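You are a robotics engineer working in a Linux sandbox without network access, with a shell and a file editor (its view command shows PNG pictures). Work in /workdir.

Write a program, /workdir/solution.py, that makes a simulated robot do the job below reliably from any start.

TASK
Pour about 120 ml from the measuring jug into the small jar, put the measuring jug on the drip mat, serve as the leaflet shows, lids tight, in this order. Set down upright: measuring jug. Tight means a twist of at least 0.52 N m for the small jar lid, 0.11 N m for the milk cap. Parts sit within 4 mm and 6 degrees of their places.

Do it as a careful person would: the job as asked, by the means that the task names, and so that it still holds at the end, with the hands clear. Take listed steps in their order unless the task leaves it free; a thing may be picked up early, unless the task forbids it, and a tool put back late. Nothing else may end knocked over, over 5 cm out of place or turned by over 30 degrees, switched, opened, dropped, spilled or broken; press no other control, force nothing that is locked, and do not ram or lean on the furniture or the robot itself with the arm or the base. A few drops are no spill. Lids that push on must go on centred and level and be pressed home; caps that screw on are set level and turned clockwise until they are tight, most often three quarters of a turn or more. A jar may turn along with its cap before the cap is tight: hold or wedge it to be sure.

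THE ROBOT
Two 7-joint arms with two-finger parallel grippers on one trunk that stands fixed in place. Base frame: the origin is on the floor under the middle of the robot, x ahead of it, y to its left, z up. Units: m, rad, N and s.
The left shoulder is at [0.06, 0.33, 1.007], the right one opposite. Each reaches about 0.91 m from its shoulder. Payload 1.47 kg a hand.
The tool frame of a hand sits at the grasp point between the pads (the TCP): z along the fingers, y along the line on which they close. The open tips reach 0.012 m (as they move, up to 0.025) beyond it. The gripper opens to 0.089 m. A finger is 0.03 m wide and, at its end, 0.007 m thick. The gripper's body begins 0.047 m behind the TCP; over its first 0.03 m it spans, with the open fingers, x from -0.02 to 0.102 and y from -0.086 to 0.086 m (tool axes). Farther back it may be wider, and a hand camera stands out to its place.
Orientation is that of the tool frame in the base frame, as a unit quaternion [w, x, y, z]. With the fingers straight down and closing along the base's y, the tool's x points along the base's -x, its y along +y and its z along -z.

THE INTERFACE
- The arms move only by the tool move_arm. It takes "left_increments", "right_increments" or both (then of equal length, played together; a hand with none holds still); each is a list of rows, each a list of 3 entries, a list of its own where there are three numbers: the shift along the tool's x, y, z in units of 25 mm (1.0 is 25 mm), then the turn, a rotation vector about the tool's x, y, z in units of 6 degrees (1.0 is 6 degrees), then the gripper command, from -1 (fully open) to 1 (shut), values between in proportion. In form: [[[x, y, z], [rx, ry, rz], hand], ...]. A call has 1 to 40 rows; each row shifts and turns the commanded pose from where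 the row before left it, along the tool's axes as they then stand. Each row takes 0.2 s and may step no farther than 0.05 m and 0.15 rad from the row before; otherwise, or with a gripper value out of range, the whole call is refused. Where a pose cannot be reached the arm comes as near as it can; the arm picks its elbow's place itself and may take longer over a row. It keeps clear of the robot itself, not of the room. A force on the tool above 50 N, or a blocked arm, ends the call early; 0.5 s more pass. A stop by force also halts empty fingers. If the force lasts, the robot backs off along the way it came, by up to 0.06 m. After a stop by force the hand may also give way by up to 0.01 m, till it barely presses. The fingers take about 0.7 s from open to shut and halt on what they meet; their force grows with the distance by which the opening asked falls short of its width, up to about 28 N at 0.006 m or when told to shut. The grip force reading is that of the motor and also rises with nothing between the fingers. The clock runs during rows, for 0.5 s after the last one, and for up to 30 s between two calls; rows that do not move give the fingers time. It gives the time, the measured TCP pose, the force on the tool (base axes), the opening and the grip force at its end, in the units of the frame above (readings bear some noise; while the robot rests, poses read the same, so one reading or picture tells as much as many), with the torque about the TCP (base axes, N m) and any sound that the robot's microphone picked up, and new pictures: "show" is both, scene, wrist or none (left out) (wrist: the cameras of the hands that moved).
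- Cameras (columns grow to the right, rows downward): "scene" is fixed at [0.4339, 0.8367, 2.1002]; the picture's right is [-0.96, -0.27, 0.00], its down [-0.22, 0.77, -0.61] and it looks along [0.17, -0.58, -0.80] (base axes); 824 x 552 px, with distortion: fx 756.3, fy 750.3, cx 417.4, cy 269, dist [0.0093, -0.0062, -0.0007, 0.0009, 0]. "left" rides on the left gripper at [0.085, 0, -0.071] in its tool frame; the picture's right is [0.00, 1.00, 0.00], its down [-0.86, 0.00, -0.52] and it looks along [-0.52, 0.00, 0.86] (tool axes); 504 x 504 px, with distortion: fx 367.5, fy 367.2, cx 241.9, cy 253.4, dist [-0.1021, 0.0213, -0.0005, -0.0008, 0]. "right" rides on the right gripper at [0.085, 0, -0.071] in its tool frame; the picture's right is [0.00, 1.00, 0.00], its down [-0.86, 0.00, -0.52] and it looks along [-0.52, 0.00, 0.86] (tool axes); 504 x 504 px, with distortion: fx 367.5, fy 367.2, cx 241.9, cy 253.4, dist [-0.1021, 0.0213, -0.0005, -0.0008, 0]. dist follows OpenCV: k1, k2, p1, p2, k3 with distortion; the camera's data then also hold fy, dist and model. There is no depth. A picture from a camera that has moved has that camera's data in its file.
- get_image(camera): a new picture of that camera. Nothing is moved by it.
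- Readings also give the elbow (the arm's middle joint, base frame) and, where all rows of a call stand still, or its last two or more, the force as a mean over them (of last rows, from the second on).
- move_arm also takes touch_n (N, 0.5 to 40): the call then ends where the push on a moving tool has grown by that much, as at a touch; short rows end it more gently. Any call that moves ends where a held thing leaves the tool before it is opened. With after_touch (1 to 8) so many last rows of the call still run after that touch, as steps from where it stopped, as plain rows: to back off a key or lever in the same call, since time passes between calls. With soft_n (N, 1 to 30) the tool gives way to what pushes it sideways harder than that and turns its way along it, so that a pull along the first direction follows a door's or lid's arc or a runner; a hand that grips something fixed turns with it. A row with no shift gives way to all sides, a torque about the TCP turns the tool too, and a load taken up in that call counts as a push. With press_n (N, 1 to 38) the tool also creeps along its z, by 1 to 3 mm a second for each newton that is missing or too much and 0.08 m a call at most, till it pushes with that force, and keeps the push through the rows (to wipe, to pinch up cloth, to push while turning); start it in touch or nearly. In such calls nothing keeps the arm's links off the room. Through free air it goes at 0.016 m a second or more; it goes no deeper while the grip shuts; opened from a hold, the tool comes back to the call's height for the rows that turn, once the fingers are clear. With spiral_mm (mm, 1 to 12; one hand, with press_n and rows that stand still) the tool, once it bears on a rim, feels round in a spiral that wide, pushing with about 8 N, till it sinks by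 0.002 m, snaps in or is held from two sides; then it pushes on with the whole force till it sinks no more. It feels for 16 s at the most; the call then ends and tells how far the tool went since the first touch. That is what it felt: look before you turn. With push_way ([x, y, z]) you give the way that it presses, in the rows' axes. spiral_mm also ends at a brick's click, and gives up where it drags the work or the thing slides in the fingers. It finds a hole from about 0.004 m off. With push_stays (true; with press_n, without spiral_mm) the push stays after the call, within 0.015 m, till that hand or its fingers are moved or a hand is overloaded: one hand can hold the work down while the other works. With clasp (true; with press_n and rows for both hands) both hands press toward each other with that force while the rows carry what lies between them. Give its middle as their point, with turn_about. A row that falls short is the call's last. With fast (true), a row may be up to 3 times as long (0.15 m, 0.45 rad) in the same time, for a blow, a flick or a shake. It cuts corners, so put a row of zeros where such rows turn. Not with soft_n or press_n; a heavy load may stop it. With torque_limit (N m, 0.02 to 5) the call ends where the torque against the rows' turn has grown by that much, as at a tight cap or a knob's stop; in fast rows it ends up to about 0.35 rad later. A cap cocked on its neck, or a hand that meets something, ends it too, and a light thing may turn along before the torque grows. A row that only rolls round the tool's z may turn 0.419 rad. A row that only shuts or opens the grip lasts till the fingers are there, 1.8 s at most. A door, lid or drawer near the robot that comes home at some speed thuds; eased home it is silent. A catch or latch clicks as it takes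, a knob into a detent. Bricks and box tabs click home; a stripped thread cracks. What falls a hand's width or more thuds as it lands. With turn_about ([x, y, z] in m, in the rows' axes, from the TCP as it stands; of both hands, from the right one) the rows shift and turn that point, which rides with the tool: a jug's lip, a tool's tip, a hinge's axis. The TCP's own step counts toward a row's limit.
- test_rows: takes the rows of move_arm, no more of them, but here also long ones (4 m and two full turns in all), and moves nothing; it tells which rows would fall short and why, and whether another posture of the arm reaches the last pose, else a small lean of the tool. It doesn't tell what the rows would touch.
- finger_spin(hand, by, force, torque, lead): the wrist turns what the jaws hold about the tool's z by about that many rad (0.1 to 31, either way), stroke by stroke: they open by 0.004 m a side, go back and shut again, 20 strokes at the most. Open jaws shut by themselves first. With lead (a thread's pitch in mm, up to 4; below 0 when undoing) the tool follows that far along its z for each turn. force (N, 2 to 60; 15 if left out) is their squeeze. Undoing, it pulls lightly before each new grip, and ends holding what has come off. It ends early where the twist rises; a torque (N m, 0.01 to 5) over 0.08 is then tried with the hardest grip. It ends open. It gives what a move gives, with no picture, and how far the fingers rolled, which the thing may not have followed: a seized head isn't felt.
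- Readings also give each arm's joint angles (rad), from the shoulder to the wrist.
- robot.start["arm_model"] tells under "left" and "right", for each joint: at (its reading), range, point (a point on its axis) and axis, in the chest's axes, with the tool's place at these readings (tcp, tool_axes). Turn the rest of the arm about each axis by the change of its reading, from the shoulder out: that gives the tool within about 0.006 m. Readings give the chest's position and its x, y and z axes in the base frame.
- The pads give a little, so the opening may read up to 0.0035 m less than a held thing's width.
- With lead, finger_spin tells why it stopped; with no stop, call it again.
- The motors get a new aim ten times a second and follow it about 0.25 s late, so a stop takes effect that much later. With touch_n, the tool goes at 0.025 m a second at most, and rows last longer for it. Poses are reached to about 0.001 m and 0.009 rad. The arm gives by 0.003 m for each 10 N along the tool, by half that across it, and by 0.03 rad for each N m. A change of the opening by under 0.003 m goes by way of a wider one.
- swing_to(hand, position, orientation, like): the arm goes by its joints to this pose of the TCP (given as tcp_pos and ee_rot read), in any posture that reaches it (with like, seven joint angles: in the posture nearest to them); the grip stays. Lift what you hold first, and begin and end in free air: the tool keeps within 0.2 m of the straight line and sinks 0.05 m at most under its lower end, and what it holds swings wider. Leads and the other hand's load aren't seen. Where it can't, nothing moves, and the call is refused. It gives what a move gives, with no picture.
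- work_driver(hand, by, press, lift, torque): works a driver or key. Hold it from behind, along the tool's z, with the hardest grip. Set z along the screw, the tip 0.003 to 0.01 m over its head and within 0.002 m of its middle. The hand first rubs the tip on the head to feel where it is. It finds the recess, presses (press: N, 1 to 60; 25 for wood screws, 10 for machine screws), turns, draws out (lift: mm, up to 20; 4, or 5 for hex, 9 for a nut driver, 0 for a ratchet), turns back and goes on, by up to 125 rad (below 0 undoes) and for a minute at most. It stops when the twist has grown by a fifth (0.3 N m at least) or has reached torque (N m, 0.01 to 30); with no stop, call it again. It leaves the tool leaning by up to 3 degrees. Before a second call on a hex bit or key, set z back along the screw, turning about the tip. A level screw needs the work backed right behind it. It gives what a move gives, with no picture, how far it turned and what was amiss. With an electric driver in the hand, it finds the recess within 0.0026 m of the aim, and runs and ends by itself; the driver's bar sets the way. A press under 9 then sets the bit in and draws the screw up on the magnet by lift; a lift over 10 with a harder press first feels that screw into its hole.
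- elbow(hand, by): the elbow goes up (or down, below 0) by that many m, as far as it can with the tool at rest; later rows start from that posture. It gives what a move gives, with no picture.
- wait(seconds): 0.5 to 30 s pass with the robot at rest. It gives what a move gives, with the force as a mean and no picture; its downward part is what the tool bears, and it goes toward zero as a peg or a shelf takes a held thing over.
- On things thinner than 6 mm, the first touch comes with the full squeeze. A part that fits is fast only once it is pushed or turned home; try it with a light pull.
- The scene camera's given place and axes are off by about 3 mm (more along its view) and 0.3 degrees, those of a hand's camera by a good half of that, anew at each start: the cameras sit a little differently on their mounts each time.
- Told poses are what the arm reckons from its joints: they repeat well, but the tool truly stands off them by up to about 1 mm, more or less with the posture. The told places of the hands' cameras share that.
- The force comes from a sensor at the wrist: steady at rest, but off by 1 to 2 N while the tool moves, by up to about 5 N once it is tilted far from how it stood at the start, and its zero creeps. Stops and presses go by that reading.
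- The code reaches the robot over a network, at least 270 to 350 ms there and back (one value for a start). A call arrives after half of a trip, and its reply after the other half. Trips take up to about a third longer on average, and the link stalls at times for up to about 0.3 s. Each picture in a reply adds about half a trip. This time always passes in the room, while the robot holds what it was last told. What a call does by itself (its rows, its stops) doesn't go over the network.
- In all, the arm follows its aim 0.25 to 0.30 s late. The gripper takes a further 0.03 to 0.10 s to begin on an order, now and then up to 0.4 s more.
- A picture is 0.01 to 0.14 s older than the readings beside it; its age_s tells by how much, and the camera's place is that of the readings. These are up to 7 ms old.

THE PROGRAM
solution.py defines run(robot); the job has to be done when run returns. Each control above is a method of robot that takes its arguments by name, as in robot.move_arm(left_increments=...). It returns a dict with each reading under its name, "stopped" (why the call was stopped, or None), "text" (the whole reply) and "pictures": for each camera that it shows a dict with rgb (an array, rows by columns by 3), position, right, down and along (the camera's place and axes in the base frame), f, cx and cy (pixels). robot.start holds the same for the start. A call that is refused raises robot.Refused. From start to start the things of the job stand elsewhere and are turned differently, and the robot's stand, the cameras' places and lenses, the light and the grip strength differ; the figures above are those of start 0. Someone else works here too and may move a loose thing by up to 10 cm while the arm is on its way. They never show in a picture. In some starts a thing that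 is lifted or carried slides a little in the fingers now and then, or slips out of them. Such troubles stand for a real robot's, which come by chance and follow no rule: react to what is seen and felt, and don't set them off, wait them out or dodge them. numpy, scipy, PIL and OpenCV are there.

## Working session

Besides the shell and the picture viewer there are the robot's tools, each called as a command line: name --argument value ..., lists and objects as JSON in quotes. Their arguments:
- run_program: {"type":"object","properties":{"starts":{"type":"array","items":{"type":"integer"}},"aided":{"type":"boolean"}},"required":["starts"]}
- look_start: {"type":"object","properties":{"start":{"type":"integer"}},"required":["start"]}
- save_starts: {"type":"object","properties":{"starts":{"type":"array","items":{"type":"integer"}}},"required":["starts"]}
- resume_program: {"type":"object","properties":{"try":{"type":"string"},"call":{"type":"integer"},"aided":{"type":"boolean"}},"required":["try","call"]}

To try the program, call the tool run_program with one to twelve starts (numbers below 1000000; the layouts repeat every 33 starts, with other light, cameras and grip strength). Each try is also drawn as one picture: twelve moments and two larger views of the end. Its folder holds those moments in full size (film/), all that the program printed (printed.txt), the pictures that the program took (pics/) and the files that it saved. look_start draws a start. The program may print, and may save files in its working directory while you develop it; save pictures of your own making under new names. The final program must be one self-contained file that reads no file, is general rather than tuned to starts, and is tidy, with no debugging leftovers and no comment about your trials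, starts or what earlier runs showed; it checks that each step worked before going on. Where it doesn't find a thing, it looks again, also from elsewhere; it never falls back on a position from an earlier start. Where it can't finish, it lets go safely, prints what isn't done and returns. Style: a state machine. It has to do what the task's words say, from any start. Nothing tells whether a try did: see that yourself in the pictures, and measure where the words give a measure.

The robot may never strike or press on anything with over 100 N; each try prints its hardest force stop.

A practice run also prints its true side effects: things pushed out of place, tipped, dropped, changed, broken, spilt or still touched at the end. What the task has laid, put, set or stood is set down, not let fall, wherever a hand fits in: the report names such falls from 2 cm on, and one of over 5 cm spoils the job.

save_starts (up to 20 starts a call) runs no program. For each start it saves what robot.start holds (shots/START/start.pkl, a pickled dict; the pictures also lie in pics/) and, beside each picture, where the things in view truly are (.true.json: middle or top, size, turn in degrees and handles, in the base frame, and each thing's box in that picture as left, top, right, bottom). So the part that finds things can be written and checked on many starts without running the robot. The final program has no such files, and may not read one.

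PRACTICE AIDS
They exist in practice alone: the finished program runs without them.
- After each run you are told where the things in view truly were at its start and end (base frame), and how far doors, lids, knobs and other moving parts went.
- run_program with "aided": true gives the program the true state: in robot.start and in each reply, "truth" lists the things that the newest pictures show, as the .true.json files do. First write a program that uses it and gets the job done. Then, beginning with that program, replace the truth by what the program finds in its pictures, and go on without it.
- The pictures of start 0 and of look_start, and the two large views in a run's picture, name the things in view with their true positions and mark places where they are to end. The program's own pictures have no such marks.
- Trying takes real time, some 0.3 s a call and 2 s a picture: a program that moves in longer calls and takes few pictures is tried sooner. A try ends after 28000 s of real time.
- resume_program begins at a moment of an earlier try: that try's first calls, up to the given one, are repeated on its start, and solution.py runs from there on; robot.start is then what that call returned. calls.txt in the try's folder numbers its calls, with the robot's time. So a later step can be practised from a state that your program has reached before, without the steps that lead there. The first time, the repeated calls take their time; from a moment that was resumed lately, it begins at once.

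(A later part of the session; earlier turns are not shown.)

```bash
cd /workdir && wc -l src/* && cat src/50_job.py
```

```text
    16 src/00_head.py
   147 src/10_geometry.py
   144 src/20_model.py
   311 src/30_motion.py
   217 src/35_things.py
   160 src/38_looks.py
   269 src/40_vision.py
   291 src/42_eyes.py
   571 src/45_skills.py
   493 src/50_job.py
  2619 total


# ------------------------------------------------------------------------------------------------ the job

PORTION = 120
SPOUT = np.array([-0.051, 0, 0.122])
# The spout's way while the jug tips: the tilt, how far it stays short of the jar's axis, its height over the rim.
POUR_PATH = np.array([(0, 0.045, 0.105), (30, 0.026, 0.05), (55, 0.011, 0.024), (70, 0.007, 0.016), (88, 0.006, 0.012)])
# Nothing runs out up to this tilt; later the jug gives so many ml for one more degree, at some tilts.
DRY_TILT = 42
YIELD = ((70, 74, 78, 84), (10, 7, 4.5, 3))
# The torques that the closures are given, well above those that count as tight.
LID_TORQUE, CAP_TORQUE, LEAST_CAP_TORQUE = 0.72, 0.155, 0.125
# The torque at which a closure is snug; if that comes before it has made the given angle, it is cocked.
THREADS = {LID: (0.12, 110), CAP: (0.08, 200)}
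RETRIES = 6


def pouring(jar, heading, tilt):
    """The jug's pose when it is tipped toward heading over a jar that stands at a point."""
    short, height = (np.interp(tilt, POUR_PATH[:, 0], POUR_PATH[:, k]) for k in (1, 2))
    lip = frame(jar + (JAR.height + height) * Z - short * direction(heading), heading + 180)
    return turned(lip, lip[:3, 1], -tilt) @ frame(-SPOUT)


class Job(Skills):
    """The state machine. Each state does one step, checks it, and names the next state."""

    def __init__(self, robot):
        super().__init__(robot)
        self.undone = ["pouring", "jug on the mat"] + [part.name for part in PARTS]
        self.doubts = []
        self.wound = Counter()
        self.poured, self.tilt = 0.0, 55.0

    def run(self):
        state, entries, setbacks = self.survey, Counter(), 0
        while state and entries[state] <= RETRIES:
            entries[state] += 1
            try:
                if setbacks:
                    self.recover(setbacks)
                state, setbacks = state(), 0
                self.confirmed.clear()
            except (Setback, self.robot.Refused) as setback:
                print(f"{state.__name__}: {setback}")
                setbacks += 1
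                if isinstance(setback, Astray) and setback.thing not in self.doubts:
                    self.doubts.append(setback.thing)
        self.stand_down()
        print("Not done: " + ", ".join(self.undone) if self.undone else "The order is served.")

    def done(self, step):
        self.undone = [other for other in self.undone if other != step]

    # Setbacks

    def free_hands(self):
        """Gets both hands clear; a thing that is still held stays in its hand."""
        for arm in self.arms:
            try:
                arm.check_grip()
            except Setback:
                arm.held.pose = frame(origin(arm.pose @ arm.hold) * (1, 1, 0) + COUNTER * Z)
                self.doubts.append(arm.held)
                arm.held = None
            if not arm.held and arm.opening == 0:
                arm.grip(min(arm.width + 0.02, OPEN))
        for arm in self.arms:
            arm.withdraw()

    def recover(self, setbacks):
        """Finds what is in doubt; when setbacks keep coming, looks over the whole counter again."""
        self.free_hands()
        if setbacks % 3 == 0 and not self.doubts and MAT.pose is not None:
            self.room.headroom = HEADROOM
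            pictures = self.overview()
            for thing in (thing for thing in THINGS if thing.pose is not None):
                match = self.eyes.track(thing, pictures, thing.pose)
                if match.length > 100 and (match.quality < LIKELY or norm(origin(match.pose) - origin(thing.pose)) > 0.005):
                    self.doubts.append(thing)
        while self.doubts:
            thing, before = self.doubts[0], self.doubts[0].pose
            self.confirmed.discard(thing)
            self.locate(thing)
            if thing.has_pose(before):
                self.confirmed.add(thing)
            self.doubts.pop(0)
        if self.room:
            self.room.headroom = 0.0

    def put_aside(self, arm):
        if arm.held in SOCKETS:
            self.insert(arm, HOLDER, SOCKETS[arm.held], again=True)
            return
        yaws = ALL_ROUND if arm.held in HANDLES else (0,)
        self.set_down(arm, [frame(spot, yaw) for spot in self.bare_spots(arm.held, origin(arm.pose), 8) for yaw in yaws
                            if self.has_room(arm.held, frame(spot, yaw))])

    def stand_down(self):
        """Puts down whatever is still held and takes the hands away."""
        for arm in self.arms if self.room else ():
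            self.room.headroom = 0.0
            try:
                self.free_hands()
                if arm.held:
                    self.put_aside(arm)
                self.park(arm)
            except (Setback, self.robot.Refused) as setback:
                print(f"standing down: {setback}")

    def has_room(self, thing, pose):
        """Whether a vessel's handle would be clear of other things."""
        return thing not in HANDLES or distance_to(self.room.clutter(thing), apply(pose, (0.06, 0, 0.025))) > 0.025

    # Getting ready to pour

    def survey(self):
        """Finds the board, by which the room is known, and then everything else."""
        eyes = self.eyes
        pictures = [eyes.shoot(arm) for arm in self.arms]
        if not self.room:
            board = eyes.find(BOARD, pictures + [eyes.shoot()])
            if not board:
                for arm in self.arms:
                    arm.move(shifted(arm.pose, (0.0, 0.04 * arm.model.side, 0.01)))
                raise Setback("the serving board is not in sight")
            BOARD.pose = board.pose
            self.room = eyes.room = Room(origin(BOARD.pose))
        self.room.headroom = HEADROOM
        pictures += self.overview()
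        unsure = []
        for thing in (thing for thing in THINGS if thing not in (JAR, LID)):
            match = eyes.find(thing, pictures)
            if not match and thing is not COLLAR:
                pictures = pictures[:8] + self.overview(self.left.random.uniform(-60, 60))
                match = eyes.find(thing, pictures)
                if not match:
                    raise Setback(f"the {thing.name} is not in sight")
            thing.pose, thing.base = match and match.pose, HOLDER if thing in SOCKETS else None
            if thing is MAT:
                eyes.correct_aims(pictures, FLAT)
            if thing is not COLLAR and not (match.quality > SURE and match.handle_seen and thing.upright):
                unsure.append(thing)
        for thing in sorted(unsure, key=lambda thing: thing.pose[1, 3]):
            self.locate(thing, glimpsed=True)
        self.room.headroom = 0.0
        return self.stage_jar

    def watched_pour(self, arm, spot, hold):
        """The best plan to tip the jug over a jar at a spot, with plans for the other hand to watch; or None."""
        strokes = [[pouring(spot, heading, tilt) @ inverse(hold) for tilt in POUR_PATH[:, 0]] for heading in ALL_ROUND]
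        hand = np.concatenate([hand_balls([JUG_BY_HANDLE[0].width]), JUG.balls(hold)])
        for plan in arm.rate(strokes, hand, self.room.blocks(JUG, JAR, CLOSED_JAR), 0.0, self.resting(arm.other))[:5]:
            plan.views = self.view_plans(arm.other, spot + 0.055 * Z, 0.22, 20, None, plan.space(hand))
            if plan.views:
                return plan
        return None

    def stage_jar(self):
        """Stands the jar where two hands can turn its lid and, while it is empty, the jug can be tipped over it."""
        jar = CLOSED_JAR if CLOSED_JAR.pose is not None or self.holding(CLOSED_JAR) else JAR
        filled = "jug on the mat" not in self.undone
        if self.holding(jar):
            self.put_aside(self.holding(jar))
        within = [(self.left.model.shoulder, 0.575), (self.right.model.shoulder, 0.86)]
        found = []
        for number, spot in enumerate(self.room.free_spots(0.048, origin(jar.pose), within, jar)[:14]):
            targets = [frame(spot, yaw) for yaw in ALL_ROUND if self.has_room(jar, frame(spot, yaw))]
            pour = targets and (filled or self.watched_pour(self.left, spot, inverse(JUG_BY_HANDLE[1].tool)))
            holds = pour and self.hold_plans(frame(spot, -90), -1 if filled else 1, list(map(yaw_of, targets)))
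            for options, extra in (([frame(spot, holds[0].yaw)], 0), (targets, 2)) if holds else ():
                choices = self.choices(jar, GRASPS[jar], options)
                if choices:
                    found.append((holds[0].cost + choices[0].cost + extra + (0 if filled else pour.cost), options, choices))
                    break
            found.sort(key=lambda option: option[0])
            if found and found[0][0] < 9 + 1.5 * number:
                break
        if not found:
            raise Setback("there is no room to work on the jar")
        _, targets, choices = found[0]
        self.set_down(self.pick(jar, choices), targets)
        return self.take_jug if jar is JAR else self.tighten_lid if filled else self.open_jar

    def open_jar(self):
        """One hand holds the jar by its handle; the other undoes the lid until a light pull lifts it."""
        if CLOSED_JAR.pose is None:
            return self.lay_lid_aside
        holder = self.hold_jar(1)
        if not holder:
            return self.stage_jar
        twist = self.come_to_twist(CLOSED_JAR, 1, holder)
        arm, loosened = twist.arm, 0
        for _ in range(4 + int(500 / twist.sweep)):
            rise = min(loosened, 300) / 360 * 0.004
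            twist.grip(rise + 0.0095 if loosened else 0.0)
            if loosened:
                twist.turn(twist.sweep, lead=0.003)
            else:
                twist.break_loose()
            if twist.resistance < 0.3:
                loosened += twist.angle
            hold = inverse(arm.pose) @ frame(twist.centre + (rise - LID.height / 2) * Z)
            if loosened > 200 and not arm.probe(shifted(arm.pose, 0.012 * Z), step=0.002, touch_n=4)["stopped"]:
                JAR.pose, LID.pose, CLOSED_JAR.pose = CLOSED_JAR.pose, arm.pose @ hold, None
                self.lift(arm, LID, twist.grasp)
                holder.grip(JAR_BY_HANDLE[0].opening)
                holder.withdraw()
                self.sight(JAR, self.eyes.shoot(holder))
                return self.lay_lid_aside
        raise Astray(CLOSED_JAR, "its lid does not come off")

    def lay_lid_aside(self):
        arm = self.holding(LID)
        if arm:
            self.park(arm.other)
            spots = self.room.free_spots(0.05, BOARD.middle + (-0.2, 0.15, 0), [(arm.model.shoulder, 0.63)])
            self.set_down(arm, [frame(spot) for spot in spots if norm(spot - origin(JAR.pose)) > 0.15][:3])
        return self.take_jug

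    @staticmethod
    def on_mat():
        return [MAT.pose @ frame(MAT_FLOOR * Z, yaw) for yaw in ALL_ROUND]

    def jug_choices(self, targets, kinds=JUG_ANYHOW):
        return cheapest(choice for options in kinds for choice in self.choices(JUG, options, targets))

    def take_jug(self):
        """Takes the jug by its handle; if that points the wrong way, the jug is first stood elsewhere."""
        if self.holding(JUG):
            self.put_aside(self.holding(JUG))
        spot, choices = origin(JAR.pose), []
        for choice in self.jug_choices(self.on_mat(), (JUG_BY_HANDLE, JUG_ASKEW)):
            plan = len(choices) < 5 and self.watched_pour(choice.arm, spot, inverse(choice.grasp.tool))
            if plan:
                choice.cost += plan.cost
                choices.append(choice)
        if choices:
            self.pick(JUG, cheapest(choices))
            return self.pour
        return self.stage_jug

    def stage_jug(self):
        """Stands the jug where a hand that can pour gets at its handle."""
        if self.holding(JUG):
            return self.take_jug
        spots = self.room.free_spots(0.055, origin(JUG.pose), [(self.left.model.shoulder, 0.85)], JUG)[:25]
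        poses = [frame(spot, yaw) for spot in spots for yaw in ALL_ROUND if self.has_room(JUG, frame(spot, yaw))]
        for options, arm in itertools.product((JUG_BY_HANDLE, JUG_ASKEW[1::3]), self.arms):
            fit = [grasp for grasp in options if self.watched_pour(arm, origin(JAR.pose), inverse(grasp.tool))]
            targets = [plan.pose for plan in self.grasp_plans(arm, poses, fit, self.room.blocks(JUG)) if plan.cost < 4]
            choices = self.jug_choices(targets)
            if choices:
                self.set_down(self.pick(JUG, choices), targets)
                return self.take_jug
        return self.stage_jar

    # Pouring

    def pour(self):
        """Tips the jug little by little while the other hand's camera reads the level in the jar."""
        arm = self.holding(JUG)
        plan = arm and self.watched_pour(arm, origin(JAR.pose), arm.hold)
        if not plan:
            return self.take_jug
        self.park(arm.other)
        self.go(arm, [plan], "the jar")
        self.look_in_hand(arm)
        self.go(arm.other, plan.views, "watch the jar")
        arm.other.grip(OPEN)
        from_the_side = self.eyes.shoot(arm.other)
        self.sight(JAR, from_the_side)
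        backdrop = self.eyes.surfaces(from_the_side) * (abs(FILLINGS - self.poured) > 10)

        def tipped(tilts):
            return [pouring(origin(JAR.pose), ALL_ROUND[plan.index], tilt) @ inverse(arm.hold) for tilt in tilts]

        def read_level(seconds, most):
            arm.call("wait", seconds=seconds)
            clarity = self.eyes.surfaces(self.eyes.shoot(arm.other)) - backdrop
            clarity *= (FILLINGS > self.poured - 15) & (FILLINGS < most)
            if clarity.max() > 0.18:
                self.poured = FILLINGS[np.argmax(clarity)]
            elif self.poured > 30 or self.tilt > 73:
                raise Setback("the level in the jar cannot be seen")

        try:
            arm.move(*tipped([0, 30, DRY_TILT]), turn=0.07)
            self.look_in_hand(arm)
            arm.move(*tipped([DRY_TILT, 55, self.tilt]), step=0.008, turn=0.04)
            while self.poured < PORTION - 3 and self.tilt < POUR_PATH[-1, 0]:
                step = np.clip(0.8 * (PORTION - self.poured) / np.interp(self.tilt, *YIELD), 0.5, 4)
                self.tilt += step
                arm.move(*tipped([self.tilt]), turn=0.012)
                read_level(1.0 + 3.0 * (self.poured > 0), self.poured + 12 * step + 25)
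                if self.poured >= PORTION - 3:
                    read_level(5.0, self.poured + 10)
        finally:
            arm.move(*tipped([tilt for tilt in POUR_PATH[::-1, 0] if tilt <= lean_of(arm.pose @ arm.hold)]), turn=0.09)
        if abs(self.poured - PORTION) < 12:
            self.done("pouring")
        return self.put_jug_on_mat

    def jug_is_on_mat(self):
        return not self.holding(JUG) and norm(origin(JUG.pose) - origin(MAT.pose)) < 0.015

    def put_jug_on_mat(self):
        if not self.jug_is_on_mat():
            arm = self.holding(JUG) or self.pick(JUG, self.jug_choices(self.on_mat()))
            self.park(arm.other)
            self.set_down(arm, self.on_mat(), MAT)
            return self.put_jug_on_mat
        self.done("jug on the mat")
        return self.seat_jar if JAR.name in self.undone else self.inspect

    # Serving

    @staticmethod
    def in_place(part):
        base, place = PLACES[part]
        return part.pose is not None and lean_of(part.pose) < 6 and norm(
            (origin(part.pose) - origin(base.pose @ place)) * (1, 1, 0.4)) < 0.0045

    def seat(self, part):
        """Brings a part to its place and lets go of it there, unless it is there already."""
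        if not self.in_place(part):
            again = bool(self.holding(part))
            arm = self.holding(part) or self.fetch(part)
            self.park(arm.other)
            self.wound[part], arm.sounds = 0, ""
            self.insert(arm, *PLACES[part], again)
            if not self.in_place(part):
                raise Astray(part, "it does not sit in its place")

    def seat_jar(self):
        self.seat(JAR)
        return self.fit_lid

    def wind(self, lid):
        """Winds a closure down, pressing so that its vessel stays put, until it is snug; the hand keeps hold of it."""
        (base, place), (snug, least) = PLACES[lid], THREADS[lid]
        twist = self.come_to_twist(lid, -1)
        drop, stops = lid.pose[2, 3] - (base.pose @ place)[2, 3], 0
        while self.wound[lid] < 3.5 * least and not (stops and self.wound[lid] > least):
            if stops == 3:
                twist.turn(-twist.angle)
                for _ in range(int(self.wound.pop(lid) / twist.sweep) + 1):
                    twist.turn_back()
                raise Astray(lid, "it sits cocked")
            twist.grip(-min(self.wound[lid] / 360 * 0.003, drop))
            stops = stops + 1 if twist.turn(twist.sweep, press_n=12, torque_limit=snug) else 0
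            self.wound[lid] += twist.angle
        twist.home = -drop
        lid.pose = shifted(lid.pose, -drop * Z)
        return twist

    def fit_lid(self):
        if CLOSED_JAR.pose is None:
            self.seat(LID)
            twist = self.wind(LID)
            CLOSED_JAR.pose, CLOSED_JAR.base, JAR.pose, LID.pose = JAR.pose, BOARD, None, None
            twist.leave()
        return self.tighten_lid

    def tighten_lid(self):
        """One hand holds the jar by its handle while the other turns the lid until the wrist feels it tight."""
        self.locate(CLOSED_JAR, glimpsed=True)
        holder = self.hold_jar(-1)
        if not holder:
            return self.stage_jar
        twist = self.come_to_twist(CLOSED_JAR, -1, holder)
        for _ in range(2 + int(300 / twist.sweep)):
            twist.grip()
            twist.turn(twist.sweep - 8, pace=2, torque_limit=0.8 * LID_TORQUE)
            while twist.resistance < LID_TORQUE and twist.angle < twist.sweep - 3:
                twist.turn(3, pace=1.5)
            if twist.resistance >= LID_TORQUE:
                twist.leave()
                holder.grip(JAR_BY_HANDLE[0].opening)
                holder.withdraw()
                self.done(LID.name)
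                return self.face_handle
        raise Astray(CLOSED_JAR, "its lid does not get tight")

    def face_handle(self):
        """Turns the jar until its handle points as in the leaflet."""
        self.seat(CLOSED_JAR)
        for _ in range(3):
            self.locate(CLOSED_JAR, glimpsed=True)
            turn = yaw_of(inverse(CLOSED_JAR.pose) @ BOARD.pose @ PLACES[JAR][1])
            if abs(turn) < 2.5:
                self.done(JAR.name)
                return self.seat_bottle
            self.turn_jar(turn)
        raise Setback("the jar's handle does not point the right way")

    def seat_bottle(self):
        self.seat(BOTTLE)
        self.done(BOTTLE.name)
        return self.fit_cap

    def fit_cap(self):
        """Screws the cap on; a firm push keeps the bottle from turning until the wrist feels the cap tight."""
        if CAP.name not in self.undone:
            return self.seat_vial
        self.seat(CAP)
        twist = self.wind(CAP)
        arm, reached = twist.arm, 0.0
        for attempt in range(4):
            if reached < (CAP_TORQUE if attempt < 2 else LEAST_CAP_TORQUE):
                reached = max(reached, twist.bear_down(CAP_TORQUE))
        twist.leave()
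        self.sight(CAP, self.eyes.shoot(arm))
        if reached < LEAST_CAP_TORQUE:
            raise Setback(f"the milk cap took only {reached:.2f} N m")
        self.done(CAP.name)
        return self.seat_vial

    def seat_vial(self):
        self.seat(VIAL)
        self.done(VIAL.name)
        return self.fit_cork

    def fit_cork(self):
        """Sets the cork in the vial; if it is not heard to snap in, it is pressed home."""
        self.seat(CORK)
        if not any("snap" in arm.sounds or "click" in arm.sounds for arm in self.arms) and CORK.name in self.undone:
            self.press_cork()
        self.done(CORK.name)
        return self.seat_straw

    def press_cork(self):
        """Presses on the cork with the shut finger tips."""
        top = apply(CORK.pose, CORK.height * Z)
        options = list(itertools.product(ALL_ROUND, (90, 80, 70)))
        tools = np.array([shifted(backed(tool_pose(top, heading, pitch), tip_reach(0)), 0.012 * np.cos(np.radians(pitch)) * Z)
                          for heading, pitch in options])
        for arm in sorted(self.arms, key=lambda arm: norm(origin(arm.pose) - top)):
            plans = arm.rate(np.stack([shifted(tools, HOVER * Z), shifted(tools, -0.01 * Z)], 1), hand_balls([0, 0.04]),
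                             self.room.blocks(CORK, VIAL), [(90 - pitch) / 5 for _, pitch in options],
                             self.resting(arm.other))
            if plans:
                break
        self.park(arm.other)
        tool = tools[self.go(arm, plans, "the cork").index]
        arm.grip(0)
        arm.way_out = HOVER * Z
        arm.move(shifted(tool, 0.008 * Z))
        self.lower(arm, tool)
        arm.stay(8, press_n=28, push_way=(-arm.pose[2, :3]).tolist())
        arm.withdraw()
        arm.grip(0.05)
        CORK.pose = VIAL.pose @ PLACES[CORK][1]
        self.sight(CORK, self.eyes.shoot(arm))

    def seat_straw(self):
        self.seat(STRAW)
        self.done(STRAW.name)
        return self.seat_stirrer

    def seat_stirrer(self):
        self.seat(STIRRER)
        self.done(STIRRER.name)
        return self.seat_tag

    def seat_tag(self):
        self.seat(TAG)
        self.done(TAG.name)
        return self.inspect

    def inspect(self):
        """Has a last look at the mat and the board, and goes back to whatever is no longer right."""
        picture = self.look_at(JUG.middle, 0.3, 58)
        for thing in MAT, JUG:
            self.sight(thing, picture)
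        if not self.jug_is_on_mat():
            self.undone.append("jug on the mat")
            return self.put_jug_on_mat
        pictures = [self.look_at(BOARD.middle + 0.04 * Z, 0.34, 52, turn) for turn in (-30, 30)]
        self.sight(BOARD, *pictures)
        for part, state in ((CLOSED_JAR, self.face_handle), (BOTTLE, self.seat_bottle), (CAP, self.fit_cap),
                            (VIAL, self.seat_vial), (CORK, self.fit_cork), (STRAW, self.seat_straw),
                            (STIRRER, self.seat_stirrer), (TAG, self.seat_tag)):
            self.sight(part, *pictures)
            if not self.in_place(part):
                self.undone.append((JAR if part is CLOSED_JAR else part).name)
                return state
        return None


def run(robot):
    Job(robot).run()
```

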